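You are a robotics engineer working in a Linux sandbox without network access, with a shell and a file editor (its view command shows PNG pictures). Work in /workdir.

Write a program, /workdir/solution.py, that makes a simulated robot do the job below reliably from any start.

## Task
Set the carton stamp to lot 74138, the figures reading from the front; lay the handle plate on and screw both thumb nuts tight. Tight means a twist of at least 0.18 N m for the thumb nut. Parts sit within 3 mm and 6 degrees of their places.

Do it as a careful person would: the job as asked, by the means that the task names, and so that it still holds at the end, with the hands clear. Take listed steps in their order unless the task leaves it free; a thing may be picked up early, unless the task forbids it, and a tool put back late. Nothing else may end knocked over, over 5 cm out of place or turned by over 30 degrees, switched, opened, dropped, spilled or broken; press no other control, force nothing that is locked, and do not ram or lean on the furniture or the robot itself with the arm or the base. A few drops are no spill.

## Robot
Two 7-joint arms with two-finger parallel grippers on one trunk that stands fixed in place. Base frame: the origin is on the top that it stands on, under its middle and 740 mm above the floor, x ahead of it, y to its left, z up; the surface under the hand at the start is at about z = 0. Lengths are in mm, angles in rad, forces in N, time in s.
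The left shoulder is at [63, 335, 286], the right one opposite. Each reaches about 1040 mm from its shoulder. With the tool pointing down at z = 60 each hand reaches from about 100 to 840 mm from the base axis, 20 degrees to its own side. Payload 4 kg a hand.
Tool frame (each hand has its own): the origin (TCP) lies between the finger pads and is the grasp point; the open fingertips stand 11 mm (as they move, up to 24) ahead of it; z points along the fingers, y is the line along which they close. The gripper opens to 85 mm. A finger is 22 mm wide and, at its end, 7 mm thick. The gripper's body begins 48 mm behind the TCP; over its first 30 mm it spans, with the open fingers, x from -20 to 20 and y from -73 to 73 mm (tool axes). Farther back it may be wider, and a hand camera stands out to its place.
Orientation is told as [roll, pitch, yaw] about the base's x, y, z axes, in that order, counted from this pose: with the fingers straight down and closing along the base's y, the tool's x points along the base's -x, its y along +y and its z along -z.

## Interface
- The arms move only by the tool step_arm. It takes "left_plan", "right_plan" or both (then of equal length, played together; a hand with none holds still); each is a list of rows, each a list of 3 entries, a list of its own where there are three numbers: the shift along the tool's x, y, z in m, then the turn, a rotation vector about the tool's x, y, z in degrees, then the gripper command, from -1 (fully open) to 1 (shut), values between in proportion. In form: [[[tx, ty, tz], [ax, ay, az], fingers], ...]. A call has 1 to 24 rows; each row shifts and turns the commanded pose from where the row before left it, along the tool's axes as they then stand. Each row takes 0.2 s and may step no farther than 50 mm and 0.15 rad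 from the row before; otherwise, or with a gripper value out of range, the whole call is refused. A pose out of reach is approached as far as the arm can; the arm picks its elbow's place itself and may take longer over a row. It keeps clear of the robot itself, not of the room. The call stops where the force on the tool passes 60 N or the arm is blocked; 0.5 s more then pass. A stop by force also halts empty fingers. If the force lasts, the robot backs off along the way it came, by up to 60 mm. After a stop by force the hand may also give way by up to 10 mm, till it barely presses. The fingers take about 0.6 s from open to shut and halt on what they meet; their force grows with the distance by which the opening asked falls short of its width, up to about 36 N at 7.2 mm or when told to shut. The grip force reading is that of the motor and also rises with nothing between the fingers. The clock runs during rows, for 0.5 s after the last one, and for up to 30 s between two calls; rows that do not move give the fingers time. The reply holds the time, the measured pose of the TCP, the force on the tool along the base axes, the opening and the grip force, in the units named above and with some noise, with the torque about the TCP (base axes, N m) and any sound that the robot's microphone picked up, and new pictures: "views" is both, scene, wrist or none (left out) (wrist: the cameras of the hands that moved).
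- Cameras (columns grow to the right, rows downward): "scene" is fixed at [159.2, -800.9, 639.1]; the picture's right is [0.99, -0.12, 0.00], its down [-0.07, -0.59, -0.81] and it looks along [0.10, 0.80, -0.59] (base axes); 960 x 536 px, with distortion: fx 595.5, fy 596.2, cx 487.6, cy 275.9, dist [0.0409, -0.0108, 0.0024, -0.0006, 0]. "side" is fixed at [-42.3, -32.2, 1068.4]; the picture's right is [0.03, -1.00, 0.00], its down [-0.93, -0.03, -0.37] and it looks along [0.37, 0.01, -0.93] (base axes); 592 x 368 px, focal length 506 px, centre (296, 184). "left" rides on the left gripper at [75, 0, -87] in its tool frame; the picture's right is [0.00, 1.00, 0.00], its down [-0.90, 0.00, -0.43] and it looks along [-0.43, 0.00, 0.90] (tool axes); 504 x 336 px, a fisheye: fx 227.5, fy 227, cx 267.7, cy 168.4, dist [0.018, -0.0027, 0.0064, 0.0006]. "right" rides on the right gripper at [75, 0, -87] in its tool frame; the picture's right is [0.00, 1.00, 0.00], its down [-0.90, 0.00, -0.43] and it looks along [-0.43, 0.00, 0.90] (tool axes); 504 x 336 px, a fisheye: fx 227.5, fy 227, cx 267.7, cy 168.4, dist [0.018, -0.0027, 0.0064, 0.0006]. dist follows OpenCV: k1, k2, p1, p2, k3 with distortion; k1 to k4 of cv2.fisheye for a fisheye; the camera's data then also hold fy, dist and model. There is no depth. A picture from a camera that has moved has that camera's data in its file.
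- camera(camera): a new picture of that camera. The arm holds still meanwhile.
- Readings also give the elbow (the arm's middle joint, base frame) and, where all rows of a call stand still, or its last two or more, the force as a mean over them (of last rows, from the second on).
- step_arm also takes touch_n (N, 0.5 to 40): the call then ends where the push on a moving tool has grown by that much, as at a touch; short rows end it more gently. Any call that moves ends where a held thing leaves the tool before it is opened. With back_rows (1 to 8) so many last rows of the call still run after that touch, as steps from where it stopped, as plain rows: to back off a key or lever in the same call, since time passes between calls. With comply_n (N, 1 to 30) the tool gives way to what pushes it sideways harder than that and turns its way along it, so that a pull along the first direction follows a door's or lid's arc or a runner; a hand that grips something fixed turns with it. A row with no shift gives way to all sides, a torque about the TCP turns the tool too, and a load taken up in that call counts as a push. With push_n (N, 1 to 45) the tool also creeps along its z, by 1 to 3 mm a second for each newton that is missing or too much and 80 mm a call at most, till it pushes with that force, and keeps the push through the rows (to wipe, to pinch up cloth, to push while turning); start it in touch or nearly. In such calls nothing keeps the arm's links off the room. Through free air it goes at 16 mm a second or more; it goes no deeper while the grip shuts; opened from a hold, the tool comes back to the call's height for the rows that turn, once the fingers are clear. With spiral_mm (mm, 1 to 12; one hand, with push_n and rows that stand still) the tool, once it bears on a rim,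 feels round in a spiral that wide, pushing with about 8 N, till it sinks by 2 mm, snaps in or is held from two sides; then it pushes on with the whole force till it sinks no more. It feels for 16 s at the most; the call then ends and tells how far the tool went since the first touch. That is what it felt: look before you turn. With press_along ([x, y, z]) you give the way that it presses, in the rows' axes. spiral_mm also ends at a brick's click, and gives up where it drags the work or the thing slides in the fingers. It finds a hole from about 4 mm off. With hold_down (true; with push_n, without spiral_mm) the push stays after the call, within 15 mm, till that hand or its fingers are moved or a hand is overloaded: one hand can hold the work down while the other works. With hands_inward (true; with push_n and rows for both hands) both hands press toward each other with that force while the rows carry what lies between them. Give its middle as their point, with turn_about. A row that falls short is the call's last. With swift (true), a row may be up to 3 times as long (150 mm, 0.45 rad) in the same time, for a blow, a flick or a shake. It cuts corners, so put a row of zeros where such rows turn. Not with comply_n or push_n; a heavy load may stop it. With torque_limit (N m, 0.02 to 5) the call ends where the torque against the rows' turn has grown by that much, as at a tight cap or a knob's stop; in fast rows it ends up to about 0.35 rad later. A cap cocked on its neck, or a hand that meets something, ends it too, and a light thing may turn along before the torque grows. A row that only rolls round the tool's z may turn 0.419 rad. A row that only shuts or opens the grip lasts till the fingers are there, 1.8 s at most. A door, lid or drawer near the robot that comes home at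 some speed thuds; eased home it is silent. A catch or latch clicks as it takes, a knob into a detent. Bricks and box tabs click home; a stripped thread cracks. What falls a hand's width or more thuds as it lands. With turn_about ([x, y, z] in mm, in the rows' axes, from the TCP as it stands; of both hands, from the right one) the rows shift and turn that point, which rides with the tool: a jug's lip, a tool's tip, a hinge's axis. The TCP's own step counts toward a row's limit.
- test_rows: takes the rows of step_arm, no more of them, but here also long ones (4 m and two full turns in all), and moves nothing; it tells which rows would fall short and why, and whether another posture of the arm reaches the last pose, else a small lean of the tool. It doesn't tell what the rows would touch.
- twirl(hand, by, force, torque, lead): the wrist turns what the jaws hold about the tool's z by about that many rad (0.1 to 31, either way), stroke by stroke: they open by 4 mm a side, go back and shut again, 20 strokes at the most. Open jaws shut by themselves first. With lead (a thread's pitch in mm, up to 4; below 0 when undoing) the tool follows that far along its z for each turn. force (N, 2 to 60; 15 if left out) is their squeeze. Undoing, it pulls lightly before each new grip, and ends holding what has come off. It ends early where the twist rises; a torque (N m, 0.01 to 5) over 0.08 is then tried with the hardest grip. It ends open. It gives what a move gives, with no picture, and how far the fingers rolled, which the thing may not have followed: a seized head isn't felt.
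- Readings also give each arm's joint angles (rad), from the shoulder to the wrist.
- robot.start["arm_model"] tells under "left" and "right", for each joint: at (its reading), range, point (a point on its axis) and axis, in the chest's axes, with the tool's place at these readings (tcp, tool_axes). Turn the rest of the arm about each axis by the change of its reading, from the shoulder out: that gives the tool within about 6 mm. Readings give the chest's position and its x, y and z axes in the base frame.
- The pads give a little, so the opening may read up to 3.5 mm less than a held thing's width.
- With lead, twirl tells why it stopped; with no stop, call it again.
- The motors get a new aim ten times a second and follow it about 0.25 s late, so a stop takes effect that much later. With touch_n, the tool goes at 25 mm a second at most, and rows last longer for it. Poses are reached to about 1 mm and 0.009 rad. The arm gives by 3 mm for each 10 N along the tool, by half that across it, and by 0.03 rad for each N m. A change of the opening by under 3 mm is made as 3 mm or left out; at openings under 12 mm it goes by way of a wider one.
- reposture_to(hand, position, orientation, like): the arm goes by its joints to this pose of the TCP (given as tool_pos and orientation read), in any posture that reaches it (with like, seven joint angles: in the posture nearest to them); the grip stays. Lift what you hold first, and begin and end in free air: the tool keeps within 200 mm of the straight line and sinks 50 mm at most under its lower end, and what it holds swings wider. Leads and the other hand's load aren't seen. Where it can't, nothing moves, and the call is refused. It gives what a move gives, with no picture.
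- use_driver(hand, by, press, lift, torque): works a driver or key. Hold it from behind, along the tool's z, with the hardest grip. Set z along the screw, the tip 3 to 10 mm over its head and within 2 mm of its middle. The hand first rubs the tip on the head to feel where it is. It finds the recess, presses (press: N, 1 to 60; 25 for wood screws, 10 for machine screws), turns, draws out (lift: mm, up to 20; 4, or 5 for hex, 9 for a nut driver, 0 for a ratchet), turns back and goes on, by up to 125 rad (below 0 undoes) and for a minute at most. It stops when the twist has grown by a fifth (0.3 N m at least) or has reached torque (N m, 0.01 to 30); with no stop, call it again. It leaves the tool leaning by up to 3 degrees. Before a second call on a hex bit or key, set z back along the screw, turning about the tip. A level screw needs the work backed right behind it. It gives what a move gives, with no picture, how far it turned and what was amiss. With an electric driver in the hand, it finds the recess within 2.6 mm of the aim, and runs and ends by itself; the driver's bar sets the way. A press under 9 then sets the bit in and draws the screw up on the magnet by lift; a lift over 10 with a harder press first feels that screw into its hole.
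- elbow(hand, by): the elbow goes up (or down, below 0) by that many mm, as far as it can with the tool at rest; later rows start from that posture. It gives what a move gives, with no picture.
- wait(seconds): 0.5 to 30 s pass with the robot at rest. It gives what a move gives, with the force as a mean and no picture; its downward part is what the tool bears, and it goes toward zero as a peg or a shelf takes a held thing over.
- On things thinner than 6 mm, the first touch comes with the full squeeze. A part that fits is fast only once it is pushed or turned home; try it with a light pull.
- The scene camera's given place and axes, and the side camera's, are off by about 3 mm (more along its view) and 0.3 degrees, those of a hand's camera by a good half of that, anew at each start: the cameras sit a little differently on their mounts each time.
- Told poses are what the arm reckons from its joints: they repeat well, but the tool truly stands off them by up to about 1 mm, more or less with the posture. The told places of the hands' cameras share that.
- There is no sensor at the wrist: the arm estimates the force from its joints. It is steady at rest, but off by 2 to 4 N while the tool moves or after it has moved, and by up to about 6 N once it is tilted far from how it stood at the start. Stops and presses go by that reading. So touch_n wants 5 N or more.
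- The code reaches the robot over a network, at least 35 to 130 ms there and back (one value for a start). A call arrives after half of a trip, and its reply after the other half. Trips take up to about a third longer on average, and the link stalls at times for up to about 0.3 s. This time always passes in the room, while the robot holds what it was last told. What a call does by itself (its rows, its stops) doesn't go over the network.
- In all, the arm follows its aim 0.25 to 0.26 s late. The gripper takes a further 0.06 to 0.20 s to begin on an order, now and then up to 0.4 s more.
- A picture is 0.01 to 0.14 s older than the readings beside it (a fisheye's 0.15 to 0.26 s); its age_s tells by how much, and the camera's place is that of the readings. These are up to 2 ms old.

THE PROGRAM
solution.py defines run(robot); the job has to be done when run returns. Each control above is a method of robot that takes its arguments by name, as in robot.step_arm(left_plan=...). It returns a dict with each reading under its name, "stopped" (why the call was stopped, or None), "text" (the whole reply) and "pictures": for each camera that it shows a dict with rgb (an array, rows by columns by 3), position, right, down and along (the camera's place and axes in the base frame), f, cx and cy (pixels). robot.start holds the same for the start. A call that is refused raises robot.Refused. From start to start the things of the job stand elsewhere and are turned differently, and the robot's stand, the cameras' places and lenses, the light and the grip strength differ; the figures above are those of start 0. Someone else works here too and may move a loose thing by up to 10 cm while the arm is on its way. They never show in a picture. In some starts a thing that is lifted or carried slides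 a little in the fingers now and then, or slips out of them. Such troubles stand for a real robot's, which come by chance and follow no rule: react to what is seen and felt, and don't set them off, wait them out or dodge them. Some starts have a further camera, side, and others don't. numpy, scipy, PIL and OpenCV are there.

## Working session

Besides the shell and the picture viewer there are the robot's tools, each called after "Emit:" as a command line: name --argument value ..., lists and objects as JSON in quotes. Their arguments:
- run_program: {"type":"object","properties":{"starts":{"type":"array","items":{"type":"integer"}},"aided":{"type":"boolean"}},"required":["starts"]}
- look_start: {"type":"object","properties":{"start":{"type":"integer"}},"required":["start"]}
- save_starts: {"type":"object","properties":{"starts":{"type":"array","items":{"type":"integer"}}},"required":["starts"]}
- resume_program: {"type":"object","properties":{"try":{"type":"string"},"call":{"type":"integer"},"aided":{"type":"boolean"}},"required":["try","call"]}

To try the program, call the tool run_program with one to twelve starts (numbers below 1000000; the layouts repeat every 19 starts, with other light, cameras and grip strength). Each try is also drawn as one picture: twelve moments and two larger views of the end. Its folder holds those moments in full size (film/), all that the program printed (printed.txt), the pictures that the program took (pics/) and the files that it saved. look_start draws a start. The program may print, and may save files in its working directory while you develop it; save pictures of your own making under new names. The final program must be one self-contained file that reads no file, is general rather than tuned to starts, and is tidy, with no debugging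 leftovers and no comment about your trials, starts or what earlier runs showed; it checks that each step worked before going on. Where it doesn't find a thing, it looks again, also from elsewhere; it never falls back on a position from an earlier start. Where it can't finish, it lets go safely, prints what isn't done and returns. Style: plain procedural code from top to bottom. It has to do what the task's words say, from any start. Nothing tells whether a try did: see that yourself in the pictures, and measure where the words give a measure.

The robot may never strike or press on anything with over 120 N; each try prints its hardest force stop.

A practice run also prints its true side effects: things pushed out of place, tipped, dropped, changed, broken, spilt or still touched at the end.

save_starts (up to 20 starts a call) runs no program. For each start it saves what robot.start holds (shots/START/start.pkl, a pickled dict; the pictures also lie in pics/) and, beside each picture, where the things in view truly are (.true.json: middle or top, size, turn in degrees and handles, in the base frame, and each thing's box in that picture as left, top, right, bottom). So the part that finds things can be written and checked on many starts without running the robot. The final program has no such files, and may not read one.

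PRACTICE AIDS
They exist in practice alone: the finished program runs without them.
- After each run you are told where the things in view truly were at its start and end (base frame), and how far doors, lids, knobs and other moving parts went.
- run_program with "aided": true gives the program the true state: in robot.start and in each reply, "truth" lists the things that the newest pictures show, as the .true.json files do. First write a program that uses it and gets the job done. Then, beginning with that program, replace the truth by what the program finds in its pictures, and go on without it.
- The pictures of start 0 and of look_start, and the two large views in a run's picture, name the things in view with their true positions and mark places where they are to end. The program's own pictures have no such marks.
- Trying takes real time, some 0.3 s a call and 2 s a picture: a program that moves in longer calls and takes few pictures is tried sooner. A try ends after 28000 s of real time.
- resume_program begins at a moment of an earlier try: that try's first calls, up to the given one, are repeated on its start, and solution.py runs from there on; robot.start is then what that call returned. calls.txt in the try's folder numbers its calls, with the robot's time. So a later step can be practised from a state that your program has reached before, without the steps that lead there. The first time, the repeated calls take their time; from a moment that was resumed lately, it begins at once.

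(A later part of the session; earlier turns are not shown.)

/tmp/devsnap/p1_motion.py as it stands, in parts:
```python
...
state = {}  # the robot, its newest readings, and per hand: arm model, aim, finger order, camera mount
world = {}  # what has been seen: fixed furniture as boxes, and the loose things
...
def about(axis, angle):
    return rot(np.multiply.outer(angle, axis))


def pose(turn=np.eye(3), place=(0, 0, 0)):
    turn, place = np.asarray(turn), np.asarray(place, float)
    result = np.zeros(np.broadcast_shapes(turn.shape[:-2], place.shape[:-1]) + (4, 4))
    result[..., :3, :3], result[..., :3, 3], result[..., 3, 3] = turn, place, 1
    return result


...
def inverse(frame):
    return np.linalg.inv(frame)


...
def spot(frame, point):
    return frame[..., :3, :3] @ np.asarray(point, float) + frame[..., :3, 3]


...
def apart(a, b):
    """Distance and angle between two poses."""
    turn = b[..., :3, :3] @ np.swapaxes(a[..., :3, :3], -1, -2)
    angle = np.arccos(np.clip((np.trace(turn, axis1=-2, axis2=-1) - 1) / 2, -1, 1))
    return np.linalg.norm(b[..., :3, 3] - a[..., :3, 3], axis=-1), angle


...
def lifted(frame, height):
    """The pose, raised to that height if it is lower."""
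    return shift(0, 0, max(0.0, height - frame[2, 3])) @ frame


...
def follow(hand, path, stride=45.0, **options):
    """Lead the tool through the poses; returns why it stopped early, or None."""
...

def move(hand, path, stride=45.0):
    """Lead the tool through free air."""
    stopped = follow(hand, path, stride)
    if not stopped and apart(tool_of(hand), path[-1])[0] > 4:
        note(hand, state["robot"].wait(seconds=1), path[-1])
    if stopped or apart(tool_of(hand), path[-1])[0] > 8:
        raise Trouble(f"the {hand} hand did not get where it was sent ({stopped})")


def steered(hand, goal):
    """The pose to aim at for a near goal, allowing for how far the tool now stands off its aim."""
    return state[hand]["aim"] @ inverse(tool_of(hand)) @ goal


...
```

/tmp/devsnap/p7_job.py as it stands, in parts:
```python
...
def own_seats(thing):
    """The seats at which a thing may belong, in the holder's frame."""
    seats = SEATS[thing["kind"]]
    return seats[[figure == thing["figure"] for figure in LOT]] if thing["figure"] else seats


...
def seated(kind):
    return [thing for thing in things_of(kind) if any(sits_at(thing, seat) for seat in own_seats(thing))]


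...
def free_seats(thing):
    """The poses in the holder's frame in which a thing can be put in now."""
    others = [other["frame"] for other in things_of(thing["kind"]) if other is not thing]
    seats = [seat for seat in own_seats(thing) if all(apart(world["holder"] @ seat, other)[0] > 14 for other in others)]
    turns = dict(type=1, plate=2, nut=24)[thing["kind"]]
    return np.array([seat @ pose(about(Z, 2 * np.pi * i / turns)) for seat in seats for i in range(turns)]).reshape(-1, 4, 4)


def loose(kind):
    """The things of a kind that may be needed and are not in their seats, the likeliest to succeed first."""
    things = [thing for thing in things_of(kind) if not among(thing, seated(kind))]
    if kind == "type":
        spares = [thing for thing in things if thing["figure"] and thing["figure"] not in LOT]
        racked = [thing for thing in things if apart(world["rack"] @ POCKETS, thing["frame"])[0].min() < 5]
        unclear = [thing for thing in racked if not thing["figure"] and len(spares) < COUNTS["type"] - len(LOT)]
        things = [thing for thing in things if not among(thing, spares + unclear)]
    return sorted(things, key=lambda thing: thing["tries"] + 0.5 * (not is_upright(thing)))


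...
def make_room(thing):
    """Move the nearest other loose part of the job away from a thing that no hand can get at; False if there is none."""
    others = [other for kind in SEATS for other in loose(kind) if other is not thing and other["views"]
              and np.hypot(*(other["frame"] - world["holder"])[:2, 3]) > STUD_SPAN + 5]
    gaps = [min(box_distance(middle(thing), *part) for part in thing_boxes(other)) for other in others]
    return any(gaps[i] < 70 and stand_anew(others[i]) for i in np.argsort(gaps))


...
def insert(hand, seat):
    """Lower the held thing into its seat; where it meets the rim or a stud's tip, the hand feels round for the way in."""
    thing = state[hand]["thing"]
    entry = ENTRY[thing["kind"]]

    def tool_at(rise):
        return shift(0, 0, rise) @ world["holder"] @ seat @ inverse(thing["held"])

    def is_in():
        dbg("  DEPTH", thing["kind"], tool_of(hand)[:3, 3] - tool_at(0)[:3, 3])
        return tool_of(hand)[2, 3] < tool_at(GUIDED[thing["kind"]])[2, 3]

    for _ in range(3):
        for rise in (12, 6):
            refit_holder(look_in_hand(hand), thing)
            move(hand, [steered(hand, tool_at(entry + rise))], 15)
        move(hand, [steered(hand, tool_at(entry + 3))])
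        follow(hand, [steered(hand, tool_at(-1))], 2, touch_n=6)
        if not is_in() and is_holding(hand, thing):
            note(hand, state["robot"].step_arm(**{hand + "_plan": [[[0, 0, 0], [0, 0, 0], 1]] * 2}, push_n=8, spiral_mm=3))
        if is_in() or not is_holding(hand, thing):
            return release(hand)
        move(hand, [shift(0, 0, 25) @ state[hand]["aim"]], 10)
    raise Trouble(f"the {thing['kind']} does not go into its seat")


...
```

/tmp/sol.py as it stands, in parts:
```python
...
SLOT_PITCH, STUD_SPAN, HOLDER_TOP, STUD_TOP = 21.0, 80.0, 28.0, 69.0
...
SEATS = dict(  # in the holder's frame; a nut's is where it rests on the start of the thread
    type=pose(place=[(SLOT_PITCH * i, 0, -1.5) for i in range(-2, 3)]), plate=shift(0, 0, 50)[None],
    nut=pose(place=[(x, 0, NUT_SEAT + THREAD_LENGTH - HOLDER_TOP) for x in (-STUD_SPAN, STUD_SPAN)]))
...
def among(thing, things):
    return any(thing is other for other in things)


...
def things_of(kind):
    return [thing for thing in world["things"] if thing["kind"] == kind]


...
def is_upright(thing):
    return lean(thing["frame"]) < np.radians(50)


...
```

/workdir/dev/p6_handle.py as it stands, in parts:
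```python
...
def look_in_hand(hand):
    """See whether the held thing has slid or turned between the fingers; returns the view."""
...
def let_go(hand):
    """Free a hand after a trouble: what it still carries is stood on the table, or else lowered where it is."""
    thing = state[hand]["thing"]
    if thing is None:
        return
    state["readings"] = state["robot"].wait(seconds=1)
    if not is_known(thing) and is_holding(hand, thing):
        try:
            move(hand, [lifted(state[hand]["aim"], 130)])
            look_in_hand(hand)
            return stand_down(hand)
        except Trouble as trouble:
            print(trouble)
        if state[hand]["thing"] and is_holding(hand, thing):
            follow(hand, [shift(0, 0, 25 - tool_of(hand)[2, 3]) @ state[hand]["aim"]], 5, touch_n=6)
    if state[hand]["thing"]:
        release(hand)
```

```bash
cd /workdir && python - <<'EOF'
import re
def sub(path, old, new):
    s=open(path).read(); assert s.count(old)==1,(path,old,s.count(old)); open(path,'w').write(s.replace(old,new))
P1,P6,P7='dev/p1_motion.py','dev/p6_handle.py','dev/p7_job.py'
sub(P1,'''def move(hand, path, stride=45.0):
    """Lead the tool through free air."""
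    stopped = follow(hand, path, stride)
''','''def move(hand, path, stride=45.0, **options):
    """Lead the tool through free air."""
    stopped = follow(hand, path, stride, **options)
''')
sub(P1,'''did not get where it was sent ({stopped})")''','''did not get where it was sent ({stopped or 'it fell short'})")''')
sub(P6,'''            move(hand, [lifted(state[hand]["aim"], 130)])
            look_in_hand(hand)''','''            follow(hand, [lifted(state[hand]["aim"], 130)])
            look_in_hand(hand)''')
sub(P7,'''    others = [other["frame"] for other in things_of(thing["kind"]) if other is not thing]
    seats = [seat for seat in own_seats(thing) if all(apart(world["holder"] @ seat, other)[0] > 14 for other in others)]
    turns = dict(type=1, plate=2, nut=24)[thing["kind"]]
    return np.array([seat @ pose(about(Z, 2 * np.pi * i / turns)) for seat in seats for i in range(turns)]).reshape(-1, 4, 4)
''','''    kind, seats = thing["kind"], own_seats(thing)
    for other in things_of(kind):
        if other is not thing:
            distance = np.linalg.norm((world["holder"] @ seats - other["frame"])[:, :2, 3], axis=1)
            seats = seats[distance > (14 if among(other, seated(kind)) else 32)]
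    turns = dict(type=1, plate=2, nut=24)[kind]
    return (seats[:, None] @ pose(about(Z, 2 * np.pi * np.arange(turns) / turns))).reshape(-1, 4, 4)


def on_holder(thing):
    """Whether a thing is in the holder, or lies on it or close by it."""
    along, across, _ = np.abs(spot(inverse(world["holder"]), thing["frame"][:3, 3]))
    return along < 115 and across < 35
''')
sub(P7,'''    """The things of a kind that may be needed and are not in their seats, the likeliest to succeed first."""''',
'''    """The things of a kind that may be needed and are not in their seats.

    First come those that are in the way on the holder, then those that are the likeliest to succeed."""''')
sub(P7,'''key=lambda thing: thing["tries"] + 0.5 * (not is_upright(thing)))''','''key=lambda thing: (not on_holder(thing), thing["tries"] + 0.5 * (not is_upright(thing))))''')
sub(P7,'''            move(hand, [steered(hand, tool_at(entry + rise))], 15)
        move(hand, [steered(hand, tool_at(entry + 3))])
''','''            move(hand, [steered(hand, tool_at(entry + rise))], 5, touch_n=10)
        move(hand, [steered(hand, tool_at(entry + 3))], 5, touch_n=10)
''')
sub(P7,'''    others = [other for kind in SEATS for other in loose(kind) if other is not thing and other["views"]
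              and np.hypot(*(other["frame"] - world["holder"])[:2, 3]) > STUD_SPAN + 5]
''','''    others = [other for kind in SEATS for other in loose(kind)
              if other is not thing and other["views"] and not on_holder(other)]
''')
EOF
for f in dev/p[0-9]*.py; do grep -nv "^ *dbg(" $f | awk -v f=$f '{l=$0; sub(/^[0-9]+:/,"",l); if(length(l)>120) print substr(f,5,2) ":" $0}'; done
```

```text
p1:143:        error = np.hstack([(goals - tool)[:, :3, 3] / 1000, (turn - np.swapaxes(turn, 1, 2))[:, [2, 0, 1], [1, 2, 0]] / 2])
p1:279:    return [box(pose(about(Z, i * np.pi / 4), foot), (0, 0, 170), (98, 41, 340)) for i in range(4)] + [box(shift(*foot), (0, 0, 285), (98, 130, 110))]
p1:320:    return pose(Rotation.from_euler("xyz", readings[hand + "_orientation"]).as_matrix() @ DOWN, readings[hand + "_tool_pos"])
p1:406:    return (gaps > np.minimum(gaps[0] - 3 + np.arange(len(gaps)), 20)).all() and tools[:, 2, 3].min() > min(tools[0, 2, 3] - 1, 130)
p1:432:    """Whether the hand and its load keep well off everything on a way; only over its two ends may they be as near as there."""
p1:435:    gone = np.r_[0, np.cumsum(np.linalg.norm(np.diff(way[:, :2, 3], axis=0), axis=1) + 60 * apart(way[:-1], way[1:])[1])]
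p1:456:    for first, height, share in ((110, 170, 0), (170, 260, 0), (110, 200, 0.25), (110, 260, 0.5), (170, 260, 0.5), (110, 330, 1)):
p1:468:    return any(swing_is_clear(hand, np.r_[high[:4], end[4:]], end) for end, _ in retreats(hand, joints, gap) for high in (RAISED, REST))
p1:472:    """A retreat and the postures to swing through from there to that of another retreat, trying one kind of detour first."""
p1:476:        between = [[], [np.r_[RAISED, 0, 1.3, (start[6] + end[6]) / 2]], [np.r_[RAISED, start[4:]], np.r_[RAISED, end[4:]]],
p1:514:        if keeps_clear(hand, way, gap, load) and trace(hand, joints[None], np.concatenate([way, route(path)])[None])[0][0] > 0.03:
p1:543:    """Of equally long paths, those that the arm can enter and follow, the cheapest first: cost, index and first posture."""
p1:562:        state[hand] = dict(arm=arm_model(robot.start, hand), aim=tool_of(hand), grip=-1.0, thing=None, load=NO_LOAD, mount=NOMINAL_MOUNT)
p2:4:DOWNWARD = np.array([about(Z, yaw) @ rot(0.35 * tilt) @ DOWN for yaw in np.arange(12) * np.pi / 6 for tilt in (0 * Z, X, -X, Y, -Y)])
p2:41:                bore=[above(cv2.morphologyEx(light, cv2.MORPH_BLACKHAT, np.ones((17, 17), np.uint8)), 0.3, 0.3), above(-light, 0.7, 0.3)],
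p2:42:                steel=[grey, above(warmth, -0.5, 0.06), above(light, -0.45 + 0.5 * above(-warmth, 0.42, 0.05).clip(0), 0.25)],
p3:4:    return np.array(list(itertools.product((x - width / 2, x + width / 2), (y - depth / 2, y + depth / 2), (bottom, top))))
p3:69:    """Whether each piece of edge is an outline or a crease, and not hidden by the shape, for an eye (or each of many) in its frame."""
p3:96:    return edges[~blocked(eye, points, screens) & (sample(view["open"], project(view, points)) > 0.99)] if len(edges) else edges
p3:100:    """For each visible piece of edge: its point, its normal in the picture, how far off the picture's edge lies, and its strength."""
p3:111:    grid = pixels[:, None, None] + steps[:, None, None] * across[:, None, None] + np.array([[-1], [0], [1]]) * along[:, None, None]
p3:127:    rates = np.column_stack([((project(view, points + 0.01 * axis) - pixels) * across).sum(1) * 100 for axis in frame[:3, :3].T])
p3:156:    outline, edges = np.array([(9.6, 50.1, 1), (9.6, 50.1, 8.8), (9.6, 42.1, 8.8), (-9.6, 42.1, 8.8), (-9.6, 42.1, -21)]), []
p4:16:                     [ring(8.2, z, x, sides=12)[::way] for x in (-STUD_SPAN, STUD_SPAN) for z, way in ((-24.3, 1), (-32, -1))], 4),
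p4:17:    holder=make_shape([(cuboid(192, 36.2, -5, 0), "steel")], [oblong(16.5, 20.4, 0, SLOT_PITCH * i) for i in range(-2, 3)]),
p4:23:    "0": [[(0, 7.6), (-2.6, 6.5), (-3.6, 3), (-3.6, -0.5), (-2.6, -4), (0, -5), (2.6, -4), (3.6, -0.5), (3.6, 3), (2.6, 6.5), (0, 7.6)]],
p4:29:    "5": [[(3.5, 7.5), (-2.9, 7.5), (-3.3, 1.6), (0.5, 3.2), (3, 2), (3.9, -1), (2.8, -4.2), (0, -5), (-2.3, -4.4), (-3.6, -2.6)]],
p4:41:    """The paints on a level plane, averaged over the views with the nearer ones counting more, and where they are known."""
p4:109:    other = floor["known"] & (floor["wood"] < -0.5) & ~footprint(world["low"] + world["tall"], 35) & (FLOOR[..., 0] > 60)
p4:113:    return [box(pose(about(Z, np.radians(angle)), (*centre, 40)), (0, 0, 0), (*size, 80)) for centre, size, angle in oblongs]
p4:119:    return max(frames, key=lambda turned: sum(sample(view["paints"], project(view, carry(turned, points)))[:, PAINTS.index(paint)].sum() for view in views))
p4:128:    leaflet = find_furniture("leaflet", views, [(match, frame @ pose(about(Z, np.pi * (frame[0, 1] < 0))) @ shift(0, -50, 0))
p4:137:    world["tall"] = [box(leaflet @ LEAFLET_SLOPE, (0, 153, -10), (426, 312, 26)), box(leaflet, (0, 140, 60), (426, 120, 120))]
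p4:143:        world["low"] += [box(holder, (side * STUD_SPAN, 0, 20.5), (7, 7, 41)), box(board, (side * 55, 35, 9), (10, 50, 18)),
p4:155:    return [box(frame, (corners.max(0) + corners.min(0)) / 2, np.ptp(corners, axis=0)) for corners in SHAPES[thing["kind"]]["corners"]]
p4:183:    found = [(box_distance(np.r_[place[:2], frame[2, 3]], frame, half * [1, 1, 100]), frame[2, 3] + half[2]) for frame, half in world["low"]]
p4:198:    """The poses in which the rack or the holder would keep a thing of a kind, as far as no other has been seen there."""
p4:219:            slack = dict(type=(3, 3, 0.15, 1e-3, 1e-3, 0.03), nut=(3, 3, 3, 1e-3, 1e-3, 1e-3), plate=(3, 3, 1, 0.01, 0.02, 0.02))[kind]
p4:220:            fits.append((*align(shape, berth, views, (5, 4, 3, 2, 1.5), slack, screens, berth[:3, :3]), dict(type=0.2, nut=0.3, plate=0.1)[kind]))
p4:231:    frames = pose(guessed_turns(kind)[:, None], place + offsets).reshape(-1, 4, 4) @ shift(0, 0, -14 * (kind == "plate"))
p4:262:    return near and sample(view["open"], project(view, place + cuboid(26, 26, -12, 20))).min() > 0.5 and bool(showing([view], place, but))
p4:271:        peaks = dark_discs(floor["shade"], 30) if kind == "nut" else matches(floor["red"], [15 if kind == "type" else 28] * 2, 10, 30)
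p4:293:            rough.append((match + 0.5 * paint_score(shape, poses_near(kind, place)[::2], seeing).max(), match, place, seeing))
p4:300:            if not is_taken(middle(thing)) and all(np.linalg.norm(middle(thing) - middle(other)) > 18 for other in found):
p4:326:                scores[i] += [worth * cv2.matchTemplate(ink, figure_picture(strokes), cv2.TM_CCOEFF_NORMED).max() for strokes in FIGURES.values()]
p5:90:        if all(sight @ unit(other["camera"][:3, 3] - place) < 0.9 for other in chosen) and shows_well(view, place, thing["kind"], [thing]):
p5:104:    if any(apart(other["frame"], frame)[0] < 11 for other in things_of(thing["kind"]) if other is not thing and other["views"]):
p5:112:    """Look at a thing from near by until the views agree on its pose and show its figure; False if they do not agree."""
p5:117:        if agreed and (kind != "type" or thing["figure"] or not is_upright(thing)) or len(looks) > 3 + bool(thing["views"]):
p5:120:            looks.append(look_at(middle(thing), LOOK_DISTANCE[kind], views + looks[-2:], thing["frame"][:3, 2] if agreed else None, [thing]))
p6:7:    """Tool poses in a thing's frame, with the width between the fingers, a cost, and whether the hold is straight from above.
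p6:17:        fits[widths == width] = hand_clearance(shift(0, 0, 500) @ frames[widths == width], width + 3, thing_boxes(dict(kind=kind, frame=shift(0, 0, 500)))) > 0
p6:24:                     (np.eye(3), (0, 0, -11), 19.6, 0.8), (about(Z, np.pi / 2), (0, 0, -11), 15.2, 0.8), (about(X, np.pi / 2), (0, 0, 0), 38.8, 1.2))], range(-180, 180, 15),
p6:28:    plate=grasps_of("plate", [(about(Z, i * np.pi / 2), (0, 0, 17), 32.0, 0.1 * (i % 2 == 0)) for i in range(4)], range(-105, 106, 15),
p6:31:               nut=[(np.eye(3), 0), (about(X, np.pi / 2), 6), (about(X, -np.pi / 2), 6)], plate=[(np.eye(3), 0), (about(X, 1.5), 4), (about(X, -1.5), 4)])
p6:40:    return np.min([box_distance(spots, *part) for part in boxes_of([thing])] + [box_distance(spots, *part) - 60 for part in upright_boxes()], 0)
p6:48:    costs = (np.linalg.norm(spots - thing["frame"][:3, 3], axis=1) + np.linalg.norm(spots - holder, axis=1)) / 500 - np.minimum(room, 80) / 60
p6:49:    costs += 1.5 * sum(~in_reach(hand, pose(DOWN, spots + 35 * Z)) for hand in HANDS) + 0.3 * int(thing["tries"]) * state["random"].random(len(spots))
p6:54:    rows = [(pose(about(Z, yaw) @ turn, spots[i]), costs[i] + extra) for i in chosen[:16] for turn, extra in STANCES[kind]
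p6:58:    clear = clearance(moved_spheres(shift(0, 0, 20) @ frames, outline_spheres(kind)), [(shift(0, 0, 20) @ frame, half) for frame, half in boxes]) > 12
p6:63:    """The hand's clearance at tool poses and on the way up from them, with the fingers so much wider than each width."""
p6:110:    picks, places, loads = thing["frame"] @ frames, goals[:, None] @ frames, moved_spheres(inverse(frames), outline_spheres(thing["kind"]))
p6:125:        gaps = np.array([hand_clearance(path[4:-4], 30, obstacles(hand, [thing]), load).min() for path, load in zip(paths, loads[grasp])])
p6:127:            if can_carry(hand, thing, paths[i, 0], joints, landing(places[goal[i], grasp[i]], goals[goal[i]]), widths[grasp[i]], loads[grasp[i]]):
p6:128:                return dict(cost=cost, hand=hand, grasp=frames[grasp[i]], width=widths[grasp[i]], opening=openings[grasp[i]],
p6:159:    steady = dict(type=(0.7, 0.2, 0.2, 0.004, 0.01, 0.004), nut=(0.7, 0.2, 0.2, 0.01, 0.01, 0.004), plate=(2, 0.2, 2, 0.1, 0.1, 0.1))[kind]
p6:160:    loose = dict(type=(1, 0.2, 4, 0.004, 0.15, 0.004), nut=(1, 0.2, 4, 0.1, 0.15, 0.004), plate=(4, 0.2, 4, 0.2, 0.5, 0.2))[kind]
p6:163:    guesses = [shift(0, 0, -slide) @ pivot @ pose(about(Y, turn)) @ inverse(pivot) @ before for turn in turns for slide in (0, 3, 7)]
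p6:165:    fits += [(*align(SHAPES[kind], guess, [view], (5, 4, 3, 2, 1.5, 1.5), loose, screens, axes), 0) for guess in guesses]
p6:210:    """Bring the held thing to a little above the cheapest goal that the arm can get it to; returns that goal's index."""
p6:256:    slides = slides[clearance(moved_spheres(swept, outline_spheres(thing["kind"])), boxes_of([thing]) + upright_boxes()).min(0) > 0]
p6:258:    touching = np.sign(-DOWNWARD[:, 2].round(1)) * [11, 7, fingertip(0)]  # the part of the fingertips that comes down first
p6:261:        paths = pose(place=[HOVER * Z, 20 * Z, 0 * Z, slide / 3, 2 * slide / 3, slide, slide + HOVER * Z]) @ tools[:, None]
p6:263:        for _, index, joints in best_paths(hand, paths, 3 * (np.pi - lean(paths[:, 0])), np.zeros(len(paths))) if len(paths) else ():
p7:24:    return is_identified(thing) and np.hypot(*local[:2, 3]) < 3.5 and abs(depth) < height and lean(local) < tilt and facing > 0.99
p7:103:    """Move the nearest other loose part of the job away from a thing that no hand can get at; False if there is none."""
p7:113:    frame, quality = align(SHAPES["holder"], world["holder"], [view], (4, 3, 2, 1.5, 1.5), (2, 2, 0.1, 1e-3, 1e-3, 0.02), screens)
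p7:133:    """Lower the held thing into its seat; where it meets the rim or a stud's tip, the hand feels round for the way in."""
p7:151:            note(hand, state["robot"].step_arm(**{hand + "_plan": [[[0, 0, 0], [0, 0, 0], 1]] * 2}, push_n=8, spiral_mm=3))
p7:166:    elif not (thing["tries"] < 3 and stand_anew(thing) or make_room(thing) or thing["tries"] >= 1 and slide_clear(thing)):
p7:202:        reply = note(hand, state["robot"].twirl(hand=hand, by=angle / calls, torque=TWIST if angle > 0 else 2 * TWIST, lead=THREAD_PITCH * np.sign(angle)))
p7:203:        nut["frame"] = shift(0, 0, -THREAD_PITCH * np.sign(angle) * abs(reply.get("fingers rolled", 0)) / (2 * np.pi)) @ nut["frame"]
p7:216:    """One step toward having both nuts on their studs and run down to just over the plate, which one alone would lever up."""
p7:227:    """Tighten the nuts in turn; True if both hold the twist and the plate lies flat. If it does not, the low nut is eased."""
p7:236:        slope = examine(plate) and plate["frame"][2, 0] * np.sign(plate["frame"][:3, 0] @ (high["frame"] - low["frame"])[:3, 3])
p7:252:    """Repeat a step until it tells that its part of the job is done; before each, free the hands and check what has moved."""
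p7:270:    steps = [(f"set the types to {LOT}", lambda: fit_next("type"), 45), ("lay the handle plate on", lambda: fit_next("plate"), 16),
p7:279:    print("Not done: " + "; ".join(step[0] for step in steps) if steps else f"The stamp is set to lot {LOT}, with both nuts tight.")
```

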